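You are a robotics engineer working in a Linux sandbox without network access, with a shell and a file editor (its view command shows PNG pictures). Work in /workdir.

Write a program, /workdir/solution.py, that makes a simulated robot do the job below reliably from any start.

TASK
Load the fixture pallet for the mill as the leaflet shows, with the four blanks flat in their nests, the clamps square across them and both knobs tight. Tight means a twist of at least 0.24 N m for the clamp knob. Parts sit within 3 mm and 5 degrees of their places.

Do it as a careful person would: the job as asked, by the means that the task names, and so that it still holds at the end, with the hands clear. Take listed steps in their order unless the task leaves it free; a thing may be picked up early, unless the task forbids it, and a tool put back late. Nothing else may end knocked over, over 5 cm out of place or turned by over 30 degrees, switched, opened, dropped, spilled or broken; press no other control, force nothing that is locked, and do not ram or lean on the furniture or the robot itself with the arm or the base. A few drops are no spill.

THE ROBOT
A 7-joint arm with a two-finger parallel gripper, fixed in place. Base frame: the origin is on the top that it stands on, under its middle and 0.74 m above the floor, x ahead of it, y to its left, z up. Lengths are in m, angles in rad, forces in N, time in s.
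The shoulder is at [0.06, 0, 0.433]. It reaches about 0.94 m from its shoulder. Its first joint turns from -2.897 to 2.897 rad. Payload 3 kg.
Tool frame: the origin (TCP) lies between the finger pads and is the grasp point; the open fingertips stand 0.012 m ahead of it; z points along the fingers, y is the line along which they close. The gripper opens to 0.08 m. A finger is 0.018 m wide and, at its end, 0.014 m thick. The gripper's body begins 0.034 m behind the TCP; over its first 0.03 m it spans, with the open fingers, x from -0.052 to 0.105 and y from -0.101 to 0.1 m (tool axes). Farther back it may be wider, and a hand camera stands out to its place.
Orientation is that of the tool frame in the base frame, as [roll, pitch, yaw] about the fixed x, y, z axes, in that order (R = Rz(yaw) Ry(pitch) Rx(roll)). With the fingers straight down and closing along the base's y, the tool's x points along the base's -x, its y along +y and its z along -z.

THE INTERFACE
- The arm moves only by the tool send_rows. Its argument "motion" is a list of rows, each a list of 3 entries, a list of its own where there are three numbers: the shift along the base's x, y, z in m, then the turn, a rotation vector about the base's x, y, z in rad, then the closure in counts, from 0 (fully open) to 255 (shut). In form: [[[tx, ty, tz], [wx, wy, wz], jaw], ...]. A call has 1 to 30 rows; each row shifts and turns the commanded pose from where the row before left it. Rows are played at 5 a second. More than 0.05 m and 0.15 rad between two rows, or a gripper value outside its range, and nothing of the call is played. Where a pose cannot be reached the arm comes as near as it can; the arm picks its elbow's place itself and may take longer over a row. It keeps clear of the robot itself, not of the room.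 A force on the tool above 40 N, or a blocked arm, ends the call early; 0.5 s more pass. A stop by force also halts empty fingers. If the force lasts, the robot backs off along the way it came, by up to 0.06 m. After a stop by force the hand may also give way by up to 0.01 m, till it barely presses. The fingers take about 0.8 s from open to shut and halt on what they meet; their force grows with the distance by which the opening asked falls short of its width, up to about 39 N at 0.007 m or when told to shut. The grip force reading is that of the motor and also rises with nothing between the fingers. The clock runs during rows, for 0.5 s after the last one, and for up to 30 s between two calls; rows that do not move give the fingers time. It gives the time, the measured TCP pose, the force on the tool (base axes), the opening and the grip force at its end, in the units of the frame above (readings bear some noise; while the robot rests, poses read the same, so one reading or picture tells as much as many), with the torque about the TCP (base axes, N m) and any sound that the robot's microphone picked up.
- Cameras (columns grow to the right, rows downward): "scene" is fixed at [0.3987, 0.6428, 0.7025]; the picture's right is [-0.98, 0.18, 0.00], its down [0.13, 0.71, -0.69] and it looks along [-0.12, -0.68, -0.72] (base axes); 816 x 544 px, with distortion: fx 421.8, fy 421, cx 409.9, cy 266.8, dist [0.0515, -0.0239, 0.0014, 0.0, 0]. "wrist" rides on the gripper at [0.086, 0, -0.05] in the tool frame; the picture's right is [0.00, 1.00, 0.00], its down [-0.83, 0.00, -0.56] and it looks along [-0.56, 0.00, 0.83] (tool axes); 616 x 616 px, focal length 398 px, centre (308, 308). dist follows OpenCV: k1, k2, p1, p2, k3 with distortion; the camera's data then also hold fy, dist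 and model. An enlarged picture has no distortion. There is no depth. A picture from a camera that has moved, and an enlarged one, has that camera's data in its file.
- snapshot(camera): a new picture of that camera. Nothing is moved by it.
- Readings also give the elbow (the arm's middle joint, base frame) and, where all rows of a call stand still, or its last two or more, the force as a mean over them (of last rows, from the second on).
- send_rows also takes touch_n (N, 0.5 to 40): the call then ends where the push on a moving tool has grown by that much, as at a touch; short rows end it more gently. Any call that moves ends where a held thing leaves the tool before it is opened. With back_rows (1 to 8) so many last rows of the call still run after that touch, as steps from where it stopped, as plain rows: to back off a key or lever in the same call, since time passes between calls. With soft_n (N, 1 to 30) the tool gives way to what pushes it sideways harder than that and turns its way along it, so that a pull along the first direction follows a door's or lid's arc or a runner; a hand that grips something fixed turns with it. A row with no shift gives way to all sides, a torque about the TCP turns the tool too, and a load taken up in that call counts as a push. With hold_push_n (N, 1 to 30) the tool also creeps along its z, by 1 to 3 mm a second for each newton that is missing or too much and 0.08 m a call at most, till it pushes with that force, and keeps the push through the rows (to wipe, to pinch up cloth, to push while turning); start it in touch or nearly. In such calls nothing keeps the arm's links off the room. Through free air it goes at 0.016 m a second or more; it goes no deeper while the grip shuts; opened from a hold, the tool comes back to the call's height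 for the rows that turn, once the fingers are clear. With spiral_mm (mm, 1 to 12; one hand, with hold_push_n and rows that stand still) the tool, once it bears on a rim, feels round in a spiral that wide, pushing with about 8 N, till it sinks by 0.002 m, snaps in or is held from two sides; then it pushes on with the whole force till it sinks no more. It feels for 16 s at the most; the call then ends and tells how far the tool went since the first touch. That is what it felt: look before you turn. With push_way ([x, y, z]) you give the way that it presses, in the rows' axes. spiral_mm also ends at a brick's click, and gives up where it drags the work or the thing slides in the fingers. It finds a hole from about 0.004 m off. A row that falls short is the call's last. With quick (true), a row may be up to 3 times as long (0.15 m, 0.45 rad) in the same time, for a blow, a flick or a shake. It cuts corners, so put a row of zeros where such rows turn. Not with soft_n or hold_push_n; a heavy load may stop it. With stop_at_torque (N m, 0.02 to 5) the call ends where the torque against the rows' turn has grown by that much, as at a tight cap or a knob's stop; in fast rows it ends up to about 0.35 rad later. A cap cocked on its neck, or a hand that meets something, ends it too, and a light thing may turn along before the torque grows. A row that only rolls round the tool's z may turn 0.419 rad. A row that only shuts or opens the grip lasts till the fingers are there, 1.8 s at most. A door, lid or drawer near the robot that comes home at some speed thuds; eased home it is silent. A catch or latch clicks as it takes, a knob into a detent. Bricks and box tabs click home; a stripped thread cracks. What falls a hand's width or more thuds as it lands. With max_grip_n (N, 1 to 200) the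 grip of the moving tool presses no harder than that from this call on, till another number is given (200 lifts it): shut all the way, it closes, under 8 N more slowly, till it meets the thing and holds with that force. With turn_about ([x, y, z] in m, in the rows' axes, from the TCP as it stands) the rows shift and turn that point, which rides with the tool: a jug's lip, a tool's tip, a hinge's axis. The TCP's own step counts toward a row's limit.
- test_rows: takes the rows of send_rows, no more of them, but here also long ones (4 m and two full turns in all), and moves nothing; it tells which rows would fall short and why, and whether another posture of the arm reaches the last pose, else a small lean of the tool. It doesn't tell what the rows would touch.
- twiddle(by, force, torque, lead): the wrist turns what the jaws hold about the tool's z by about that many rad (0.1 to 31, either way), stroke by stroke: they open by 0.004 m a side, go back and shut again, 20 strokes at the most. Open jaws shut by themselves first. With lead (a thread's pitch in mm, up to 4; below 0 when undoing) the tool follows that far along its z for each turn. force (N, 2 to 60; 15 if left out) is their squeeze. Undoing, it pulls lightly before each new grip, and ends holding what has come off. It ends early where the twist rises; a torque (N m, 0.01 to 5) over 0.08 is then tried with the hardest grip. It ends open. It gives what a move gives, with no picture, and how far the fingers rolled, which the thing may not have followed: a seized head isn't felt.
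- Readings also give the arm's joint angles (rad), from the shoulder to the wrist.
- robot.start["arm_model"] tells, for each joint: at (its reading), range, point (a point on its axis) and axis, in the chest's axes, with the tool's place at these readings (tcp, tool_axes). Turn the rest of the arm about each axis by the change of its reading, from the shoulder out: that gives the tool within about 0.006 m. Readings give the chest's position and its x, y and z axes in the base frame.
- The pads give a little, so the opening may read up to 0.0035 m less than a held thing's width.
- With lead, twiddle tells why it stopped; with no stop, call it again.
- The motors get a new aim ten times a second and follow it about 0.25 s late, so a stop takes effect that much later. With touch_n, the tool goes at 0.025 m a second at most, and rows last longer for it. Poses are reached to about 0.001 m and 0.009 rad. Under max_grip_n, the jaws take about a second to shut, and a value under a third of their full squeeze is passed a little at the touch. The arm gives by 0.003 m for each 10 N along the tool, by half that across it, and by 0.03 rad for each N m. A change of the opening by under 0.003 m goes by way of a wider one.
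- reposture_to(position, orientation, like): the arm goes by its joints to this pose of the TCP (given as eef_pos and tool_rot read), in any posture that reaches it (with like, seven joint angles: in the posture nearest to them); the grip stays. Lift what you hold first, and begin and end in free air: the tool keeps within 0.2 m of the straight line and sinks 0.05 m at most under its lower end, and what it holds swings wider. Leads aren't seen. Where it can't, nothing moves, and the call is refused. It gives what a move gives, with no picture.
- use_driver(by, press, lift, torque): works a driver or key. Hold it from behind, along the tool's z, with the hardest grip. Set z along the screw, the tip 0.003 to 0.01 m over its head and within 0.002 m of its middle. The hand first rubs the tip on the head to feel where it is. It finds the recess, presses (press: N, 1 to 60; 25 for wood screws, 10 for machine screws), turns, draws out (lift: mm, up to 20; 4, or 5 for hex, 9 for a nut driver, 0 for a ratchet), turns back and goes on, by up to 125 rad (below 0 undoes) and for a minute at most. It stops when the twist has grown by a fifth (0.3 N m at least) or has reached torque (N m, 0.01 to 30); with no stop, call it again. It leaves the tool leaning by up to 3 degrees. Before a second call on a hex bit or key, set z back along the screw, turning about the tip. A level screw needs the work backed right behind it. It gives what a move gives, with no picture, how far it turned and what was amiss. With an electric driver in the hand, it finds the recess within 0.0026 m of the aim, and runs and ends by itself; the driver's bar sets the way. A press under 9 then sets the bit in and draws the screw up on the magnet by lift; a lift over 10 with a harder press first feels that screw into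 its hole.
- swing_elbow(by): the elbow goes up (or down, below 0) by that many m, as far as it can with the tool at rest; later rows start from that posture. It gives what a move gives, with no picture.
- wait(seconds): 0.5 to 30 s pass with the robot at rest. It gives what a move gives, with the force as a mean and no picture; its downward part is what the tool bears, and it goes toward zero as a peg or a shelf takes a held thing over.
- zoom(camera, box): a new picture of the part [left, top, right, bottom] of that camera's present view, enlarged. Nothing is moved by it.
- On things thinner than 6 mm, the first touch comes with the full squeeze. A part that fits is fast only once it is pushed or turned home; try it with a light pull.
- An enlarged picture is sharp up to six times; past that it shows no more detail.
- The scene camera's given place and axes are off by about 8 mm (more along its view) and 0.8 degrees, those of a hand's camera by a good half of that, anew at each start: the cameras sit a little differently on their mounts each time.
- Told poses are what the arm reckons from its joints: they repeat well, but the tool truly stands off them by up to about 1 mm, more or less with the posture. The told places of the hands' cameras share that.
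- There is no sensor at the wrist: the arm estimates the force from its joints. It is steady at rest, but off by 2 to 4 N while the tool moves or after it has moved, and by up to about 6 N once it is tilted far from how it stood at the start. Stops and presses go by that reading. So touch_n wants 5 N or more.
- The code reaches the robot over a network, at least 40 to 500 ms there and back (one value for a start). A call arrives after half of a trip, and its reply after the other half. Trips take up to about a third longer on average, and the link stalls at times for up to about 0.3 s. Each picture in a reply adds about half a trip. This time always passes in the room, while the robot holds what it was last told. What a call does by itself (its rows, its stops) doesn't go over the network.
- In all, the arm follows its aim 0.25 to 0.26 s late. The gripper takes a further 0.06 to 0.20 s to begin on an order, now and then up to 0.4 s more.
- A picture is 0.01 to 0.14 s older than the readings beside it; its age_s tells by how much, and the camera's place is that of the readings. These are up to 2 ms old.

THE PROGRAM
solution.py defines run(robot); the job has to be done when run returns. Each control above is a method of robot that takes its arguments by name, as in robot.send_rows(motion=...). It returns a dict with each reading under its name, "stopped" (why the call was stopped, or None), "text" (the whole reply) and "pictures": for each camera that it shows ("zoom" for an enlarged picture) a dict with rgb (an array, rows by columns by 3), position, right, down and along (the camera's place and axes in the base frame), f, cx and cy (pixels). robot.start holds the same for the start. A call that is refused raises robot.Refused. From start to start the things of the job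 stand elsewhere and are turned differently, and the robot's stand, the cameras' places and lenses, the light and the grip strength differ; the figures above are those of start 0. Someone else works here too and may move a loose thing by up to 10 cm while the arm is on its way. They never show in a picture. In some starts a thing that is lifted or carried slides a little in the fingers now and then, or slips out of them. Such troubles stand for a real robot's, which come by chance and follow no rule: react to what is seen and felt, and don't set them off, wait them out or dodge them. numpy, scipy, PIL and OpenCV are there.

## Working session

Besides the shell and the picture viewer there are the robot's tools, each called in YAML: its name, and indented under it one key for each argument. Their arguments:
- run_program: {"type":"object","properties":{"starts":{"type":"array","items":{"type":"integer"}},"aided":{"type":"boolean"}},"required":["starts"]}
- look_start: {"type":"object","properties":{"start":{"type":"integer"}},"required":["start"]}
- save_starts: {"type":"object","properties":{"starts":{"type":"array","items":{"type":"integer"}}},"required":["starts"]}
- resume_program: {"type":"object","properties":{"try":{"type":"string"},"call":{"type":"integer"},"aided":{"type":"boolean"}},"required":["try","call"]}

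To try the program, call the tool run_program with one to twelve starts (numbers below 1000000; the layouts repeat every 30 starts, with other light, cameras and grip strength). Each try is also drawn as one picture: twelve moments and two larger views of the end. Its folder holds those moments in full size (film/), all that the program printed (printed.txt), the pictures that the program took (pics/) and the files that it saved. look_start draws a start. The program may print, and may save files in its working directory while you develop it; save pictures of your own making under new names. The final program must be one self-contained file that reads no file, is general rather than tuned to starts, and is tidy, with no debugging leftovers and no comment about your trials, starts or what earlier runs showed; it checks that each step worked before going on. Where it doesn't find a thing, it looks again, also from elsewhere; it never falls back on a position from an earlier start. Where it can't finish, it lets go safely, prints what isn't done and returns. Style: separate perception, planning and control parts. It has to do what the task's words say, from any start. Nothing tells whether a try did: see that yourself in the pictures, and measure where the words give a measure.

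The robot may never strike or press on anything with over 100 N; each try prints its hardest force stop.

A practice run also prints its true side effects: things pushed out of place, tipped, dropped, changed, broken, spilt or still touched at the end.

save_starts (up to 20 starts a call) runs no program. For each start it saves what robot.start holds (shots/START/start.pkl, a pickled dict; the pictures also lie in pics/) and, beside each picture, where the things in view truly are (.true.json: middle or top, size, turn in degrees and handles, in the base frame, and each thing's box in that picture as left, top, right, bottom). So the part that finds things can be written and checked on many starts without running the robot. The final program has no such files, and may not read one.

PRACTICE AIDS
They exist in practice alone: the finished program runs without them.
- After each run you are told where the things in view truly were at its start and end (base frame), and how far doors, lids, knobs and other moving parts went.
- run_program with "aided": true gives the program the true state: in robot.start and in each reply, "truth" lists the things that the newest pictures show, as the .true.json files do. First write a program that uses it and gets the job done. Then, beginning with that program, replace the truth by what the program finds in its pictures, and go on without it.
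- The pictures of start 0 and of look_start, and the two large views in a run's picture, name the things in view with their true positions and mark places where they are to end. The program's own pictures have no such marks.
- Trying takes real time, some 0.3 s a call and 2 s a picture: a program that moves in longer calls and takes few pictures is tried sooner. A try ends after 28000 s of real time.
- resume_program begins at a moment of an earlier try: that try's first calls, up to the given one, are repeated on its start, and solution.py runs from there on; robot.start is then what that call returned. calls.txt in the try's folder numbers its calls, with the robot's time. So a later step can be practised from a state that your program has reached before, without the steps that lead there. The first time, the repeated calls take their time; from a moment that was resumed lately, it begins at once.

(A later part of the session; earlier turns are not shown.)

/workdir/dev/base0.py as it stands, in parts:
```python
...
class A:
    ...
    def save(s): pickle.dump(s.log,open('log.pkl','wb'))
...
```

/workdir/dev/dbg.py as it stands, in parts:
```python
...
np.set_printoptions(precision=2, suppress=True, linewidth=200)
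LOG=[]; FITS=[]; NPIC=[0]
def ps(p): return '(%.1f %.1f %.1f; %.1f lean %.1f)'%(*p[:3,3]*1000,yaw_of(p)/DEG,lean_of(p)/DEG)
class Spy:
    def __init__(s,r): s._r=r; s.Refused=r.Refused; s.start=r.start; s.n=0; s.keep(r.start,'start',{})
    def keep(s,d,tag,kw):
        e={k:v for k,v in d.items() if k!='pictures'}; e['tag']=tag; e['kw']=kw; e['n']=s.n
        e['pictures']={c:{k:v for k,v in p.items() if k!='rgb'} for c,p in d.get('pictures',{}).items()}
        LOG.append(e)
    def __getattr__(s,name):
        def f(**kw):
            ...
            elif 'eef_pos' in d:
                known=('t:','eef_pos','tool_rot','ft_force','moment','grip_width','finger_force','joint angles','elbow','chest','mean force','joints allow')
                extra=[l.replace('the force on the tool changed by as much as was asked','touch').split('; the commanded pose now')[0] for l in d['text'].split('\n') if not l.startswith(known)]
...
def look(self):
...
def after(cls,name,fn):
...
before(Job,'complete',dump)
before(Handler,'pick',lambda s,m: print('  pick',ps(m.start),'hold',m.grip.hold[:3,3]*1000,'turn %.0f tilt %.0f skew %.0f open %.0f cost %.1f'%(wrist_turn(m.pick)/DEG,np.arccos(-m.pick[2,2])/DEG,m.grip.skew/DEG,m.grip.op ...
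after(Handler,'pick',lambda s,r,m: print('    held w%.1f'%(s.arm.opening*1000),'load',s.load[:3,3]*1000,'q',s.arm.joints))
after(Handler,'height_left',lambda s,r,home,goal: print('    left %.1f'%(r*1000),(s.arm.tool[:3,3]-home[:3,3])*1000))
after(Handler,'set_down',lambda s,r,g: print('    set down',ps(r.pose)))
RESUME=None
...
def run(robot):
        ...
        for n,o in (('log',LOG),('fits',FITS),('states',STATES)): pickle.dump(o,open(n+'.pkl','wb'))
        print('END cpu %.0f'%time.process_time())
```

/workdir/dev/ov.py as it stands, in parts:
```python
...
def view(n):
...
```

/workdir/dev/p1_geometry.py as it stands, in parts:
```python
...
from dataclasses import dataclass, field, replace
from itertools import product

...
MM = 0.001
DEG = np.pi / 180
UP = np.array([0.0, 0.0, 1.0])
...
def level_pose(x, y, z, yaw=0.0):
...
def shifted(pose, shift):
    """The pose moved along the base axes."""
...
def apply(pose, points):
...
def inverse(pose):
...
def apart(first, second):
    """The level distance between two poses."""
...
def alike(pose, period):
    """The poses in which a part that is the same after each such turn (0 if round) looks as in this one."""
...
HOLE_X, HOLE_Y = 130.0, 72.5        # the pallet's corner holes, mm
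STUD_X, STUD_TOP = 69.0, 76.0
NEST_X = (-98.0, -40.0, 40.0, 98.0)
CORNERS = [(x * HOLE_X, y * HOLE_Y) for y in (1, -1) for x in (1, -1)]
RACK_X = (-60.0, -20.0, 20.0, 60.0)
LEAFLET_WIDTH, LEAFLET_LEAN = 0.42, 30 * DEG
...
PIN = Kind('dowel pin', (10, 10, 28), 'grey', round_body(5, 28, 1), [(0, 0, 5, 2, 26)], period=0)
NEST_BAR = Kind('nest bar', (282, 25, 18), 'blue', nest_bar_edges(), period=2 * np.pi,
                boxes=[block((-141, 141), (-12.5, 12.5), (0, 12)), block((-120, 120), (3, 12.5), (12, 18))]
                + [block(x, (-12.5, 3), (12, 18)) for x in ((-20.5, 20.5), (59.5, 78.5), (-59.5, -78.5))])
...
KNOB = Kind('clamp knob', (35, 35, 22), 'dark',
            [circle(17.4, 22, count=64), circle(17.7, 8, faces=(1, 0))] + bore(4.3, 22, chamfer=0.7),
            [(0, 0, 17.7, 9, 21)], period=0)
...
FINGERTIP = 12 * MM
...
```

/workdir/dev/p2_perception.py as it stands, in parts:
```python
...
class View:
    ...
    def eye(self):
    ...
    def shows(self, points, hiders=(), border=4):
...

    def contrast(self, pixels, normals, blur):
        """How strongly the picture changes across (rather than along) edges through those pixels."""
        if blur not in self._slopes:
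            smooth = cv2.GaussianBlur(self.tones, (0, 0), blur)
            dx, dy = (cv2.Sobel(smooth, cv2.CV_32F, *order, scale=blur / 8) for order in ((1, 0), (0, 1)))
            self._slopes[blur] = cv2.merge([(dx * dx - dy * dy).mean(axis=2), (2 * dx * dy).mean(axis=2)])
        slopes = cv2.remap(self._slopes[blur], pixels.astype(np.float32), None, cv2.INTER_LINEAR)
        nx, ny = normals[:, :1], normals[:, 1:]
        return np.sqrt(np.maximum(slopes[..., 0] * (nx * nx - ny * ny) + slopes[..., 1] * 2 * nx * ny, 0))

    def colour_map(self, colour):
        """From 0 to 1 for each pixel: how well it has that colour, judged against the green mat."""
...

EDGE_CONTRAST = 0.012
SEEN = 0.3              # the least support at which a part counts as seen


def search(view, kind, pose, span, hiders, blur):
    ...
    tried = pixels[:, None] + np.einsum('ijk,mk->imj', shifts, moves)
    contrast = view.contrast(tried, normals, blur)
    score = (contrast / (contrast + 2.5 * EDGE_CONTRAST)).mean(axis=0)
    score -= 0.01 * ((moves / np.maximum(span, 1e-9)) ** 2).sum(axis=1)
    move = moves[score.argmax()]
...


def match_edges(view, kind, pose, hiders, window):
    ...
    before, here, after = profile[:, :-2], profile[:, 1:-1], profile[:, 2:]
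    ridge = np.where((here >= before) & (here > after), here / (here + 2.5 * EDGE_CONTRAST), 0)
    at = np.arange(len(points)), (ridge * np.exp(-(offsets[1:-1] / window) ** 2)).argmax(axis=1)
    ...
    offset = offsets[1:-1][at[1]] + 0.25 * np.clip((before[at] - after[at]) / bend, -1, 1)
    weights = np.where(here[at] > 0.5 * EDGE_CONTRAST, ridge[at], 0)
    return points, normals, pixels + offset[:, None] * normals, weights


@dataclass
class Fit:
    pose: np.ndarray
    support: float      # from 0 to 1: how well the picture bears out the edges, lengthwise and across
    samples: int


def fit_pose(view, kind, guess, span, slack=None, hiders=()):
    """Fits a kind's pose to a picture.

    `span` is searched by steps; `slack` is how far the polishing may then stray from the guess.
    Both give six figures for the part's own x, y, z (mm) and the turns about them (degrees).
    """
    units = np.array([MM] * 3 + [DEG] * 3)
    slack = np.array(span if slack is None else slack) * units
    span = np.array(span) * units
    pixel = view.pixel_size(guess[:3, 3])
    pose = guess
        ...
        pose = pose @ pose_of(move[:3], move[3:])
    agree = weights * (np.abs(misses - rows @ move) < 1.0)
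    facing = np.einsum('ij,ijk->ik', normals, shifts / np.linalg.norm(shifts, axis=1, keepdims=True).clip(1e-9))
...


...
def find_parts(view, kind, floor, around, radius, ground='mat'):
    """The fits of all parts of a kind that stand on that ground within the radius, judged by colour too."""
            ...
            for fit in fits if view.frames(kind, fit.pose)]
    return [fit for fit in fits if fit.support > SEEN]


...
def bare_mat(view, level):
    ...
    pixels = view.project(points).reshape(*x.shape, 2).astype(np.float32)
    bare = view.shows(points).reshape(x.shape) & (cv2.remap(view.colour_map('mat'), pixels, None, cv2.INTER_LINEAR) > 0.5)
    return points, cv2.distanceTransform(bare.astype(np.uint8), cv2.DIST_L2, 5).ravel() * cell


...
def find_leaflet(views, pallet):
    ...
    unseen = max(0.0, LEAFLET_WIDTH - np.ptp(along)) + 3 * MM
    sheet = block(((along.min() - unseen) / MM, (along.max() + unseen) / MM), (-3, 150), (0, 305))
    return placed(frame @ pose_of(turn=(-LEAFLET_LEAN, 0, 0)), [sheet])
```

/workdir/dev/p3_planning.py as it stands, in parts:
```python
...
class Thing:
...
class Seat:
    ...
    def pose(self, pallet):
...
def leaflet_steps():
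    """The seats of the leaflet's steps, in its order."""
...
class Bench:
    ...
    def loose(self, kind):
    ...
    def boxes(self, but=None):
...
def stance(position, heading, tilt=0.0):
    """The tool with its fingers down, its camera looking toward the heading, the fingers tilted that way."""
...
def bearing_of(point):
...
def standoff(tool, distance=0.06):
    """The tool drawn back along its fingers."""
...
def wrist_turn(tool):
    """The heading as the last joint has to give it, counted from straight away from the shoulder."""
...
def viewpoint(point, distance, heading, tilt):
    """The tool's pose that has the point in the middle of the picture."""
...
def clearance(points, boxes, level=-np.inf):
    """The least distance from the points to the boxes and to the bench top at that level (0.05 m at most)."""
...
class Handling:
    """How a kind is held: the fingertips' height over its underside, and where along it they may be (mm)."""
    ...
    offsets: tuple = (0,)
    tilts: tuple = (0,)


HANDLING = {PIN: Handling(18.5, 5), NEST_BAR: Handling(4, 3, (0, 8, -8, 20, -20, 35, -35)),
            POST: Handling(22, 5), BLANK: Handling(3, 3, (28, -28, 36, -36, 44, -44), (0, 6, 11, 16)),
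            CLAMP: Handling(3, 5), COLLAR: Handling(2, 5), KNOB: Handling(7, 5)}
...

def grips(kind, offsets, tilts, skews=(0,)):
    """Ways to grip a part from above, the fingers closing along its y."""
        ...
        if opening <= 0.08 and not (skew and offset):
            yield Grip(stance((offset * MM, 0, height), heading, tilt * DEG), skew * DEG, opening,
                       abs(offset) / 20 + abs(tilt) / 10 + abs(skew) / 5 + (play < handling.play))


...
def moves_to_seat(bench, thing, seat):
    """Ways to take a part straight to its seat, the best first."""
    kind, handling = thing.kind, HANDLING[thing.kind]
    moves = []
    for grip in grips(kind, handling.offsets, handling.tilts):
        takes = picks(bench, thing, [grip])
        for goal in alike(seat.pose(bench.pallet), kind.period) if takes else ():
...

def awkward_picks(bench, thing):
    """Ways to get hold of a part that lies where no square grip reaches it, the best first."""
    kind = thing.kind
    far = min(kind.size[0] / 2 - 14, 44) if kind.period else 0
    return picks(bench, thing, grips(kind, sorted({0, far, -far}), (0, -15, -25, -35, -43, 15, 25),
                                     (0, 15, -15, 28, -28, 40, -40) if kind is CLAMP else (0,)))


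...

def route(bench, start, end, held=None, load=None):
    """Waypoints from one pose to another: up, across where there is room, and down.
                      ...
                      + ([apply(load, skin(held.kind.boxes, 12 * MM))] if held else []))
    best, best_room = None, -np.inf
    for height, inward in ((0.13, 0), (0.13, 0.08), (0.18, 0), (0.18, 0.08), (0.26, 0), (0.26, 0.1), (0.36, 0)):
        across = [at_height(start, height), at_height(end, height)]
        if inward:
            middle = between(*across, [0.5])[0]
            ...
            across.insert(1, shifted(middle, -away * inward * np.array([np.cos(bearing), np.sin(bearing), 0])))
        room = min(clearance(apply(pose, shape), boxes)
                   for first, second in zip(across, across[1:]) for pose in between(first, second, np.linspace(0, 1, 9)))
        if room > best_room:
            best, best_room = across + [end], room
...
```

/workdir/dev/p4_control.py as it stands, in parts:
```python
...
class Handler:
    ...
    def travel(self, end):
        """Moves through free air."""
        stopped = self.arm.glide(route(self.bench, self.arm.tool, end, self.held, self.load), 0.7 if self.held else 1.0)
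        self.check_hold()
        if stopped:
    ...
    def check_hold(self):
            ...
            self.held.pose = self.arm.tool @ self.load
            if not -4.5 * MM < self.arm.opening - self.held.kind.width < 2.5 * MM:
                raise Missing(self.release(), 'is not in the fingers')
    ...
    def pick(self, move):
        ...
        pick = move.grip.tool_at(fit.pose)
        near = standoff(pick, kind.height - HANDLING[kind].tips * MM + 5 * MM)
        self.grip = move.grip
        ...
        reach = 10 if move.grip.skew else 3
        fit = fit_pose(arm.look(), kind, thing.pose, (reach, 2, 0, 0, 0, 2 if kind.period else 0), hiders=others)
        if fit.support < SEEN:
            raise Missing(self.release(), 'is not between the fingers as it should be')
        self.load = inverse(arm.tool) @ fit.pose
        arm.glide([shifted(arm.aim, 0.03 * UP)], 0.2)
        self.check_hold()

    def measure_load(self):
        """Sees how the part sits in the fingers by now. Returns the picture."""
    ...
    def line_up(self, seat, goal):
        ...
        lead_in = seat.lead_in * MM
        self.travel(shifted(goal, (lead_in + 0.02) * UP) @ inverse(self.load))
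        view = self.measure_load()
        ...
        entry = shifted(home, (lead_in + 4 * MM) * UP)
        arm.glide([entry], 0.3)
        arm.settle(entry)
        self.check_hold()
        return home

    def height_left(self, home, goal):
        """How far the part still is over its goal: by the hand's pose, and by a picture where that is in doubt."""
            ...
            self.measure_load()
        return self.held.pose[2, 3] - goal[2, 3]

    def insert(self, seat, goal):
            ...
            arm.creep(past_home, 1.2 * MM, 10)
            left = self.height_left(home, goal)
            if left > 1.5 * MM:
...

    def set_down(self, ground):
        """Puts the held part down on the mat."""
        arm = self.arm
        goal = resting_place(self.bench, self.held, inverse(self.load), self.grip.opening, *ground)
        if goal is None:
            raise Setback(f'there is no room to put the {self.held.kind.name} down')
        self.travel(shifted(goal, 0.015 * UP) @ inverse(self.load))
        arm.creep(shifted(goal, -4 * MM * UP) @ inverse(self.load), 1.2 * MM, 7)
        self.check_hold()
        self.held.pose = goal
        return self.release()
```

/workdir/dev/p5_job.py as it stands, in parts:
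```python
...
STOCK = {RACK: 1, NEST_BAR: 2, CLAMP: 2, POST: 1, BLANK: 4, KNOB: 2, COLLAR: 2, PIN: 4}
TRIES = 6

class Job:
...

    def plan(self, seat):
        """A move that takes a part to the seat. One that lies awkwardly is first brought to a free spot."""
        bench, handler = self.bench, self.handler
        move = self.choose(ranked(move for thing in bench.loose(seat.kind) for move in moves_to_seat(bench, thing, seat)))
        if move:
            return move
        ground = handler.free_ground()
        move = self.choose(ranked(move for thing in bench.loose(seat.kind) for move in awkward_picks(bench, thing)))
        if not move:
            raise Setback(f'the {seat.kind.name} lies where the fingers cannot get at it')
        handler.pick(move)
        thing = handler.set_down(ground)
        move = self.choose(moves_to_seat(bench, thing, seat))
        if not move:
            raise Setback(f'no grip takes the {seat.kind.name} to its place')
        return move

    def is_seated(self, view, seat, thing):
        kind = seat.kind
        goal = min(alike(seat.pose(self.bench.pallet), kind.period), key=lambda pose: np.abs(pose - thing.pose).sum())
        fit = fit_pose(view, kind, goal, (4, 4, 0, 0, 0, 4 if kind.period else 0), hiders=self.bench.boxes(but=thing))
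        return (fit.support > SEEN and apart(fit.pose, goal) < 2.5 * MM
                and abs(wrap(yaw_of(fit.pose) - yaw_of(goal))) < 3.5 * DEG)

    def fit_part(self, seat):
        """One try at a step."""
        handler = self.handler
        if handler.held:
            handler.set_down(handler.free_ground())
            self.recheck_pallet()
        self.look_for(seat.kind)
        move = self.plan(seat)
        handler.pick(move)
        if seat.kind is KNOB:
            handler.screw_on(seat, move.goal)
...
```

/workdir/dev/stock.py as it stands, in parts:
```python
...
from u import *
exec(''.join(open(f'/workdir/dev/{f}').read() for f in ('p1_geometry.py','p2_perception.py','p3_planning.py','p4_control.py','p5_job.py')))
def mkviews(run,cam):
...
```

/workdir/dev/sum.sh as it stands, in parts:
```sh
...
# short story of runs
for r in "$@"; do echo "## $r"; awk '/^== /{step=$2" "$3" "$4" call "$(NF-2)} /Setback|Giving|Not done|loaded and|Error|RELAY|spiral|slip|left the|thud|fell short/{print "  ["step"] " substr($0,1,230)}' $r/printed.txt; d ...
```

```bash
cd /workdir/dev; mkdir -p v2; cp p?_*.py dbg.py v2/; python3 - <<'P'
import re
def sub(f,a,b,n=1):
    s=open(f).read(); assert s.count(a)>=1,(f,a); assert n==0 or s.count(a)==n,(f,a,s.count(a)); open(f,'w').write(s.replace(a,b))
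f='p2_perception.py'
sub(f,'''    def contrast(self, pixels, normals, blur):
        """How strongly the picture changes across (rather than along) edges through those pixels."""
        if blur not in self._slopes:
            smooth = cv2.GaussianBlur(self.tones, (0, 0), blur)
            dx, dy = (cv2.Sobel(smooth, cv2.CV_32F, *order, scale=blur / 8) for order in ((1, 0), (0, 1)))
            self._slopes[blur] = cv2.merge([(dx * dx - dy * dy).mean(axis=2), (2 * dx * dy).mean(axis=2)])
        slopes = cv2.remap(self._slopes[blur], pixels.astype(np.float32), None, cv2.INTER_LINEAR)
''','''    def slopes(self, blur):
        """The squared gradient at each pixel, as a vector at twice the gradient's angle."""
        if blur not in self._slopes:
            smooth = cv2.GaussianBlur(self.tones, (0, 0), blur)
            dx, dy = (cv2.Sobel(smooth, cv2.CV_32F, *order, scale=blur / 8) for order in ((1, 0), (0, 1)))
            self._slopes[blur] = cv2.merge([(dx * dx - dy * dy).mean(axis=2), (2 * dx * dy).mean(axis=2)])
        return self._slopes[blur]

    @cached_property
    def steepness(self):
        return np.sqrt(np.linalg.norm(self.slopes(1.0), axis=2))

    @cached_property
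    def grain(self):
        """The contrast that noise and texture alone give."""
        return np.median(self.steepness)

    def contrast(self, pixels, normals, blur):
        """How strongly the picture changes across (rather than along) edges through those pixels."""
        slopes = cv2.remap(self.slopes(blur), pixels.astype(np.float32), None, cv2.INTER_LINEAR)
''')
sub(f,'''EDGE_CONTRAST = 0.012
SEEN = 0.3              # the least support at which a part counts as seen
''','''SEEN = 0.38             # the least support at which a part counts as seen


def edge_weight(contrast):
    """From 0 to 1: how much an edge of that contrast counts."""
    return contrast / (contrast + 0.03)
''')
sub(f,'''    contrast = view.contrast(tried, normals, blur)
    score = (contrast / (contrast + 2.5 * EDGE_CONTRAST)).mean(axis=0)
''','''    score = edge_weight(view.contrast(tried, normals, blur)).mean(axis=0)
''')
sub(f,"here / (here + 2.5 * EDGE_CONTRAST), 0)","edge_weight(here), 0)")
sub(f,"here[at] > 0.5 * EDGE_CONTRAST","here[at] > min(0.006, 3 * view.grain)")
sub(f,"agree = weights * (np.abs(misses - rows @ move) < 1.0)","agree = (weights > edge_weight(3 * view.grain)) & (np.abs(misses - rows @ move) < 1.4)")
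sub(f,"(-3, 150), (0, 305))","(-5, 150), (0, 305))")
sub('p1_geometry.py',"from itertools import product","from functools import cached_property\nfrom itertools import product")
P
cat u.py; python3 stock.py ../runs/011_start0 ../runs/011_start1 ../runs/006_start13 2>&1 | cut -c1-420
```

```text
import json,numpy as np,cv2,pickle
from PIL import Image
def load(path):
    d=json.load(open(path+'.json'))
    for k in ['position','right','down','along']: d[k]=np.array(d[k])
    d['rgb']=np.array(Image.open(path+'.png').convert('RGB'))
    return d
def ray(p,u,v):
    x=np.array([[[u,v]]],float)
    K=np.array([[p['f'],0,p['cx']],[0,p.get('fy',p['f']),p['cy']],[0,0,1]])
    a,b=cv2.undistortPoints(x,K,np.array(p.get('dist',[0]*5),float))[0,0]
    return p['along']+a*p['right']+b*p['down']
def onz(p,u,v,z):
    d=ray(p,u,v);return p['position']+d*(z-p['position'][2])/d[2]
from scipy.spatial.transform import Rotation as Rot
import glob,os
np.set_printoptions(precision=4,suppress=True,linewidth=200)
def runpics(run):
    """pictures of a run in order, each with the tool pose and joints of its reply"""
    log=pickle.load(open(f'{run}/log.pkl','rb')); fs=sorted(glob.glob(f'{run}/pics/*.png')); fs=[f for f in fs if '/000_' not in f]
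    out=[];k=0;last=None
    for e in log[0:]:
        if 'eef_pos' in e: last=e
        if e['tag']=='start': continue
        for c,p in e['pictures'].items():
            d=dict(p); d['file']=fs[k]; k+=1; d['rgb']=np.array(Image.open(d['file']).convert('RGB'))
            d['p']=np.array(last['eef_pos']); d['R']=Rot.from_euler('xyz',last['tool_rot']).as_matrix(); d['q']=np.array(last['joint angles']); d['own']='eef_pos' in e; d['w']=last['grip_width']
            out.append(d)
    return out
../runs/011_start0 44
  pin rack mat (486,321)80,92,100 |  |  | (486,321)53,81,95 | 
  nest bar mat (418,21)92,100,99 | (418,21)90,100,97 (474,-134)97,100,100 | (474,-134)91,97,96 (418,21)88,100,92 | (417,21)96,99,98 (474,-134)78,100,85 | (474,-134)86,100,100 (418,21)88,100,90
  bridge clamp mat (276,-68)98,100,100 (240,153)82,100,90 | (276,-68)81,99,84 (239,153)98,100,100 | (276,-68)79,100,81 |  | (277,-68)96,98,100 (240,153)97,100,99
  setting post mat (401,231)92,100,95 | (405,212)52,98,100 |  | (401,231)91,100,96 | 
  blank yellow  |  |  | (839,278)93,100,100 (812,335)97,100,100 | 
  blank mat (485,318)49,89,96 |  |  | (485,319)50,90,100 | 
  clamp knob mat (391,-199)99,100,100 (320,24)95,100,98 (429,304)41,95,75 | (390,-199)95,100,100 (320,24)96,100,100 (429,296)45,86,87 | (391,-199)97,100,100 (320,24)71,81,100 | (390,-199)97,100,100 (320,24)97,100,100 | (390,-199)96,100,100 (320,24)98,100,99
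  thrust collar mat (357,165)98,100,100 (429,171)98,100,100 | (356,165)99,100,100 (429,171)97,100,100 |  | (429,171)92,100,100 (356,165)98,100,100 | (430,171)95,100,100 (357,165)96,100,100
  dowel pin mat  |  |  |  | 
../runs/011_start1 50
  pin rack mat (532,317)59,93,100 |  |  |  | 
  nest bar mat (375,33)98,100,100 (389,-57)88,100,91 | (375,33)89,100,94 (388,-57)93,100,100 | (388,-56)72,91,81 (375,34)78,91,90 | (374,33)87,99,91 (388,-57)80,100,96 | (388,-56)99,100,100 (375,34)88,100,93
  bridge clamp mat (233,-18)97,100,99 (187,51)67,100,70 | (232,-18)79,100,81 (186,51)97,100,99 | (233,-16)97,100,99 |  | (232,-17)83,99,86 (186,51)95,100,100
  setting post mat (437,248)96,100,99 | (438,229)50,100,100 |  |  | 
  blank yellow (742,393)97,100,100 (699,441)96,100,100 |  |  | (655,487)75,100,100 | 
  blank mat (535,317)63,88,100 |  |  | (528,320)39,85,96 | 
  clamp knob mat (343,-116)98,100,100 (356,-199)96,100,100 (506,265)50,99,78 | (342,-116)93,100,100 (355,-199)98,100,100 | (355,-198)97,100,100 (343,-116)74,77,98 | (355,-200)93,100,100 (342,-117)98,100,100 | (355,-199)93,100,100 (341,-116)97,100,100
  thrust collar mat (375,182)98,100,100 (430,187)98,100,100 | (374,182)99,100,100 (429,187)97,100,100 |  | (429,187)99,100,100 (374,181)99,100,100 | (429,188)92,100,97 (375,183)90,100,94
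  dowel pin mat  |  |  |  | 
../runs/006_start13 3
  pin rack mat  |  | (533,343)78,92,99
  nest bar mat (359,-47)78,99,85 (448,-28)87,100,92 | (449,-27)98,100,100 (360,-46)93,100,100 | (451,-22)88,100,94 (361,-40)59,100,66
  bridge clamp mat (265,-90)76,99,78 | (265,-89)83,99,95 (193,15)60,100,70 | (267,-84)95,100,99 (196,21)98,100,100
  setting post mat  | (409,212)52,100,100 | (409,236)91,100,94
  blank yellow  |  | (771,333)87,100,100 (864,245)94,100,100 (725,378)87,100,100 (817,289)88,100,100
  blank mat  |  | (532,341)57,88,90
  clamp knob mat (437,-194)93,100,100 (317,-139)97,100,100 | (438,-193)97,100,100 (318,-138)88,91,100 | (320,-133)98,100,100 (439,-187)97,100,100
  thrust collar mat  | (331,184)95,100,100 (397,178)93,100,100 | (399,183)98,100,100 (333,189)99,100,100
  dowel pin mat  |  | 
```

```bash
cd /workdir/dev; grep -n "stock #\|set down\|Setback" ../runs/011_start0/printed.txt | cut -c1-170; python3 - <<'P'
from stock import *
run='../runs/011_start0'; b,cam=state(run,0); V=mkviews(run,cam)
ims=[]
for n in (35,39):
    v=V[n]; print(n,v.grain)
    bare=(v.colour_map('mat')>0.5); e=v.steepness>6*v.grain
    ims+= [v.rgb, np.dstack([bare&~e]*3).astype(np.uint8)*200+np.dstack([e&bare,0*e,0*e]).astype(np.uint8)*255]
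    print([(ps(f.pose),round(f.support,2)) for f in find_parts(v,PIN,b.level,v.eye[:2,3],0.45)])
Image.fromarray(np.vstack([np.hstack(ims[:2]),np.hstack(ims[2:])])).save('../m0.png')
P
```

```text
2:stock #10 rack(486,321) bar(417,21) bar(474,-134) clamp(277,-68) clamp(240,153) post(401,231) blank(784,393) blank(812,335) blank(839,278) blank(758,451) knob(391,-199)
20:Setback: the dowel pin is not in the fingers.
21:stock #18 rack(486,321) bar(417,21) bar(474,-134) clamp(277,-68) clamp(240,153) post(401,231) blank(784,393) blank(812,335) blank(839,278) blank(758,451) knob(391,-199
29:Setback: the dowel pin is not in the fingers.
30:stock #22 rack(486,321) bar(417,21) bar(474,-134) clamp(277,-68) clamp(240,153) post(401,231) blank(784,393) blank(812,335) blank(839,278) blank(758,451) knob(391,-199
48:Setback: the dowel pin sits askew in the fingers.
49:    set down (485.1 -262.3 0.0; -30.0 lean 0.0)
76:Setback: the dowel pin sits askew in the fingers.
82:    set down (465.5 -218.9 0.0; -30.0 lean 0.0)
88:Setback: the dowel pin is not where it was.
90:stock #42 rack(486,321) bar(417,21) bar(474,-134) clamp(277,-68) clamp(240,153) post(401,231) blank(784,393) blank(812,335) blank(839,278) blank(758,451) knob(391,-199
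94:Setback: the dowel pin is not where it was.
35 0.005745604
[]
39 0.0050914735
[]
```

View /workdir/m0.png

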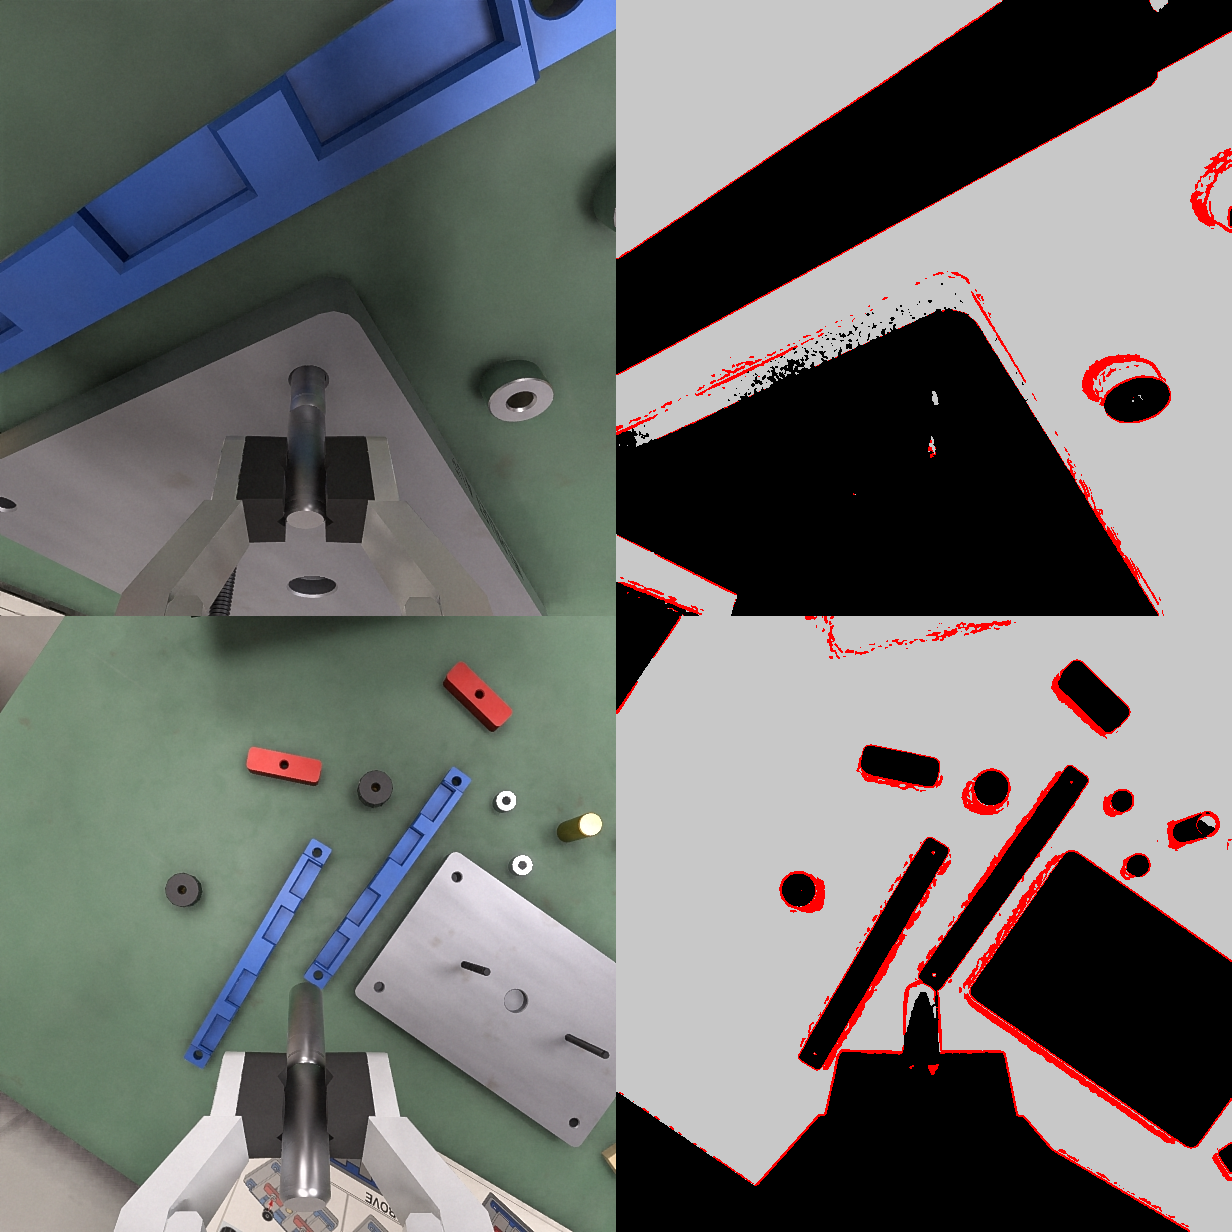

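```bash
cd /workdir/dev; cat > ed.py <<'P'
def sub(f,a,b,n=1):
    s=open(f).read(); assert s.count(a)>=1,(f,a); assert n==0 or s.count(a)==n,(f,a,s.count(a)); open(f,'w').write(s.replace(a,b))
def cut(f,a,b,new):
    """replace from the start of a up to (not including) b"""
    s=open(f).read(); assert s.count(a)==1,(f,a,s.count(a)); i=s.index(a); j=s.index(b,i+1) if b else len(s); open(f,'w').write(s[:i]+new+s[j:])
P
python3 - <<'P'
from ed import *
f='p2_perception.py'
sub(f,"(-5, 150), (0, 305))","(-7, 150), (0, 305))")
sub(f,"return [fit for fit in fits if fit.support > SEEN]","return [fit for fit in fits if fit.support > FOUND]")
sub(f,"SEEN = 0.38             # the least support at which a part counts as seen\n","SEEN = 0.38             # the least support at which a part counts as seen where it is expected,\nFOUND = 0.48            # and anywhere else\n")
sub(f,"""    bare = view.shows(points).reshape(x.shape) & (cv2.remap(view.colour_map('mat'), pixels, None, cv2.INTER_LINEAR) > 0.5)
""","""    plain = cv2.erode(view.colour_map('mat') * (view.steepness < 8 * view.grain), np.ones((5, 5)))
    bare = view.shows(points).reshape(x.shape) & (cv2.remap(plain, pixels, None, cv2.INTER_LINEAR) > 0.5)
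""")
f='p3_planning.py'
sub(f,"    tilts: tuple = (0,)\n","    tilts: tuple = (0,)\n    pace: float = 0.7           # of the arm's usual speed, as it is carried\n")
sub(f,"PIN: Handling(18.5, 5), NEST","PIN: Handling(16.5, 5, pace=0.35), NEST")
sub(f,"POST: Handling(22, 5),","POST: Handling(18, 5, pace=0.5),")
cut(f,"@dataclass\nclass Grip:","def grips(",'''@dataclass
class Grip:
    hold: np.ndarray            # the tool in the part's frame, once the fingers have shut
    width: float                # of the part between the pads
    opening: float              # of the fingers as they come and go
    cost: float
    skew: float = 0.0           # the turn by which the part comes into line as they shut

    def tool_at(self, pose):
        return pose @ level_pose(0, 0, 0, self.skew) @ self.hold

    def for_part(self, figures):
        """Six figures meant for fingers that close along the part's y, as they hold for this grip."""
        return np.array(figures)[[1, 0, 2, 4, 3, 5]] if abs(self.hold[0, 1]) > 0.9 else figures


''')
sub(f,'''            yield Grip(stance((offset * MM, 0, height), heading, tilt * DEG), skew * DEG, opening,
                       abs(offset) / 20 + abs(tilt) / 10 + abs(skew) / 5 + (play < handling.play))
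''','''            yield Grip(stance((offset * MM, 0, height), heading, tilt * DEG), kind.width, opening,
                       abs(offset) / 20 + abs(tilt) / 10 + abs(skew) / 5 + (play < handling.play), skew * DEG)


def usual_grips(kind):
    return list(grips(kind, HANDLING[kind].offsets, HANDLING[kind].tilts))


def rib_grips():
    """Grips on a nest bar's middle rib. They are shallow, but the hand takes no room beside the bar."""
    return [Grip(stance((0, -7 * MM, 12.8 * MM + FINGERTIP), heading), RIB_WIDTH, RIB_WIDTH + 7 * MM, 6.0)
            for heading in (-np.pi / 2, np.pi / 2)]
''')
sub(f,'''    kind, handling = thing.kind, HANDLING[thing.kind]
    moves = []
    for grip in grips(kind, handling.offsets, handling.tilts):
''','''    kind = thing.kind
    beside = kind is NEST_BAR and apart(thing.pose, seat.pose(bench.pallet)) < 0.06
    moves = []
    for grip in usual_grips(kind) + (rib_grips() if beside else []):
''')
sub(f,'''def awkward_picks(''','''def is_cramped(bench, seat):
    """Whether the hand has no room at the seat with any of the usual grips."""
    return all(np.isinf(strain(bench, None, goal @ grip.hold, grip.opening))
               for grip in usual_grips(seat.kind) for goal in alike(seat.pose(bench.pallet), seat.kind.period))


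def awkward_picks(''')
cut(f,"    best, best_room = None, -np.inf\n","        if inward:",'''    lifts = [(0.05, 0)] * bool(held) + [(0.1, 0), (0.1, 0.08), (0.16, 0), (0.16, 0.08), (0.24, 0), (0.24, 0.1), (0.34, 0)]
    best, best_room = None, -np.inf
    for lift, inward in lifts:
        across = [shifted(pose, UP * max(0.0, lift - apply(pose, shape)[:, 2].min())) for pose in (start, end)]
''')
sub(f,'''        room = min(clearance(apply(pose, shape), boxes)
                   for first, second in zip(across, across[1:]) for pose in between(first, second, np.linspace(0, 1, 9)))
''','''        room = min(room_along(first, second, shape, boxes) for first, second in zip(across, across[1:]))
''')
sub(f,'''def route(bench''','''def room_along(start, end, shape, boxes):
    """The least clearance of points that ride with the tool, on the way from one pose to the other."""
    shift, turn = extent_of(start, end)
    sweep = shift + turn * np.linalg.norm(shape[:, :2], axis=1).max() + 1e-6
    least, fraction = np.inf, 0.0
    while fraction < 1:
        room = clearance(apply(between(start, end, [fraction])[0], shape), boxes)
        least, fraction = min(least, room), fraction + max(room - 5 * MM, 10 * MM) / sweep
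    return least


def route(bench''')
sub('p1_geometry.py',"NEST_X = (-98.0, -40.0, 40.0, 98.0)\n","NEST_X = (-98.0, -40.0, 40.0, 98.0)\nRIB_WIDTH = 41.2 * MM               # of a nest bar, between its two inner nests\n")

f='p4_control.py'
sub(f,"""        stopped = self.arm.glide(route(self.bench, self.arm.tool, end, self.held, self.load), 0.7 if self.held else 1.0)
""","""        pace = HANDLING[self.held.kind].pace if self.held else 1.0
        stopped = self.arm.glide(route(self.bench, self.arm.tool, end, self.held, self.load), pace)
""")
sub(f,"self.arm.opening - self.held.kind.width <","self.arm.opening - self.grip.width <")
sub(f,"near = standoff(pick, kind.height - HANDLING[kind].tips * MM + 5 * MM)","near = standoff(pick, (move.grip.hold[2, 3] - kind.height - 0.018) / pick[2, 2])")
sub(f,"""        fit = fit_pose(arm.look(), kind, thing.pose, (reach, 2, 0, 0, 0, 2 if kind.period else 0), hiders=others)
""","""        span = move.grip.for_part((reach, 2, 0, 0, 0, 2 if kind.period else 0))
        fit = fit_pose(arm.look(), kind, thing.pose, span, hiders=others)
""")
sub(f,"arm.glide([shifted(arm.aim, 0.03 * UP)], 0.2)\n        self.check_hold()","arm.glide([shifted(arm.aim, 0.022 * UP)], 0.2)\n        self.check_hold()")
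cut(f,"    def measure_load(self):","        if fit.support < SEEN:\n            raise Setback(f'the {kind.name} sits askew",'''    def measure_load(self, slide=8):
        """Sees how the part sits in the fingers by now, having slid by so many mm at most. Returns the picture."""
        view, kind = self.arm.look(), self.held.kind
        span, slack = (3, 0, slide, 0, 3, 0), (0.7, 0.5, 3, 0.3, 1.5, 0.5 if kind.period else 0)
        fit = fit_pose(view, kind, view.tool @ self.load, self.grip.for_part(span), self.grip.for_part(slack),
                       self.bench.boxes(but=self.held))
''')
sub(f,"(lead_in + 0.02) * UP) @ inverse(self.load))","(lead_in + 0.016) * UP) @ inverse(self.load))")
sub(f,"""        arm.glide([entry], 0.3)
        arm.settle(entry)
        self.check_hold()
""","""        stopped = arm.creep(entry, 4 * MM, 10)
        self.check_hold()
        if stopped:
            raise Setback(f'something is in the way of the {seat.kind.name}')
        arm.settle(entry)
        self.check_hold()
""")
cut(f,"    def height_left(","        return self.held.pose[2, 3] - goal",'''    def height_left(self, seat, home, goal):
        """How far the part still is over its goal: by the hand's pose, and by a picture where that is in doubt."""
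        self.check_hold()
        if abs(self.arm.tool[2, 3] - home[2, 3]) > 1.2 * MM:
            self.measure_load(max(8, seat.lead_in + (home[2, 3] - self.arm.tool[2, 3]) / MM + 2))
''')
sub(f,"self.height_left(home, goal)","self.height_left(seat, home, goal)",2)
cut(f,"    def set_down(self, ground):",None,'''    def set_down(self, ground):
        """Puts the held part down on the mat."""
        goal = resting_place(self.bench, self.held, inverse(self.load), self.grip.opening, *ground)
        if goal is None:
            raise Setback(f'there is no room to put the {self.held.kind.name} down')
        return self.put_down(goal)

    def put_down(self, goal):
        """Lowers the held part onto level ground, and lets go."""
        self.travel(shifted(goal, 0.015 * UP) @ inverse(self.load))
        self.arm.creep(shifted(goal, -4 * MM * UP) @ inverse(self.load), 1.2 * MM, 7)
        self.check_hold()
        self.held.pose = goal
        return self.release()
''')
f='p5_job.py'
cut(f,"    def plan(self, seat):","    def is_seated(",'''    def plan(self, seat):
        """A move that takes a part to the seat, after what it needs beforehand.

        A part that lies awkwardly is first brought to a free spot. A nest bar whose seat is so near the
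        leaflet that it has to be held by its rib is first laid down beside that seat.
        """
        bench, handler = self.bench, self.handler
        move = self.choose(ranked(move for thing in bench.loose(seat.kind) for move in moves_to_seat(bench, thing, seat)))
        if move:
            return move
        if not is_cramped(bench, seat):
            ground = handler.free_ground()
            move = self.choose(ranked(move for thing in bench.loose(seat.kind) for move in awkward_picks(bench, thing)))
            if not move:
                raise Setback(f'the {seat.kind.name} lies where the fingers cannot get at it')
            handler.pick(move)
            thing = handler.set_down(ground)
        elif seat.kind is NEST_BAR and abs(seat.y) == HOLE_Y:
            move = self.plan(replace(seat, y=0.48 * seat.y))
            handler.pick(move)
            thing = handler.put_down(move.goal)
        else:
            raise Setback(f'the hand has no room at the place of the {seat.kind.name}')
        move = self.choose(moves_to_seat(bench, thing, seat))
        if not move:
            raise Setback(f'no grip takes the {seat.kind.name} to its place')
        return move

''')
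sub(f,"TRIES = 6","TRIES = 10")
sub(f,'''            self.recheck_pallet()
        self.look_for(seat.kind)
''','''            self.recheck_pallet()
        if self.fell_into(seat):
            return
        self.look_for(seat.kind)
''')
sub(f,'''    def fit_part(self, seat):''','''    def fell_into(self, seat):
        """Whether a part that went missing over its seat has ended in it, as seen from two sides."""
        thing = Thing(seat.kind, seat.pose(self.bench.pallet), fitted=True)
        spot = thing.pose[:3, 3]
        if self.doubt is None or seat.kind is KNOB or np.linalg.norm((self.doubt - spot)[:2]) > 0.05:
            return False
        self.arm.set_opening(0.08)
        for heading in (-35 * DEG, 35 * DEG):
            self.handler.travel(viewpoint(spot, 0.2 + seat.kind.length / 3, bearing_of(spot) + heading, 0))
            if not self.is_seated(self.arm.look(), seat, thing, 0.55):
                return False
        self.bench.things.append(thing)
        seat.thing, self.doubt = thing, None
        return True

    def fit_part(self, seat):''')
sub(f,"def is_seated(self, view, seat, thing):","def is_seated(self, view, seat, thing, support=SEEN):")
sub(f,"return (fit.support > SEEN and apart(fit.pose, goal)","return (fit.support > support and apart(fit.pose, goal)")

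f='dbg.py'
sub(f,"LOG=[]; FITS=[]; NPIC=[0]\n","""LOG=[]; FITS=[]; NPIC=[0]
import builtins
_OUT=[]
def print(*a):
    t=' '.join(str(x) for x in a); _OUT.append(t)
    if t.startswith(('Giving','Not done','The pallet is','Traceback')): builtins.print(t)
""")
sub(f,"'mean force','joints allow')","'mean force','joints allow','stops so far')")
sub(f,"np.arccos(-m.pick[2,2])/DEG","np.arccos(min(1,-m.pick[2,2]))/DEG")
sub(f,"lambda s,r,home,goal:","lambda s,r,seat,home,goal:")
sub(f,"after(Handler,'set_down',lambda s,r,g:","after(Handler,'put_down',lambda s,r,g:")
sub(f,"        print('END cpu %.0f'%time.process_time())","        print('END cpu %.0f'%time.process_time()); open('dbg.txt','w').write('\\n'.join(_OUT)+'\\n')")
P
sed -i 's#$r/printed.txt#$r/dbg.txt#' sum.sh; ./build.sh dbg.py; grep -n "stops so far" ../runs/011_start2/printed.txt | head -3 | cut -c1-400
python3 - <<'P'
from stock import *
run='../runs/011_start1'; b,cam=state(run,5); seat=leaflet_steps()[5]
print(is_cramped(b,seat), is_cramped(b,leaflet_steps()[4]))
st=replace(seat,y=0.48*seat.y); t=b.loose(NEST_BAR)[0]
m=moves_to_seat(b,t,st); print(len(m),m[0].cost,m[0].grip.hold[:3,3]); t.pose=m[0].goal
m=moves_to_seat(b,t,seat); print([(round(x.cost,1),round(wrist_turn(x.pick)/DEG)) for x in m])
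t0=time.time(); r=route(b,shifted(m[0].pick,0.022*UP),shifted(m[0].goal,0.03*UP)@m[0].grip.hold,t,inverse(m[0].grip.hold)); print([ps(x) for x in r],time.time()-t0)
P
```

```text
True False
14 1.186558585293651 [0.    0.    0.016]
[(np.float64(8.2), -57), (np.float64(11.8), 123)]
['(592.7 114.4 74.8; 135.0)', '(619.4 87.8 75.5; 135.0)', '(619.4 87.8 75.5; 135.0)'] 0.021092891693115234
```

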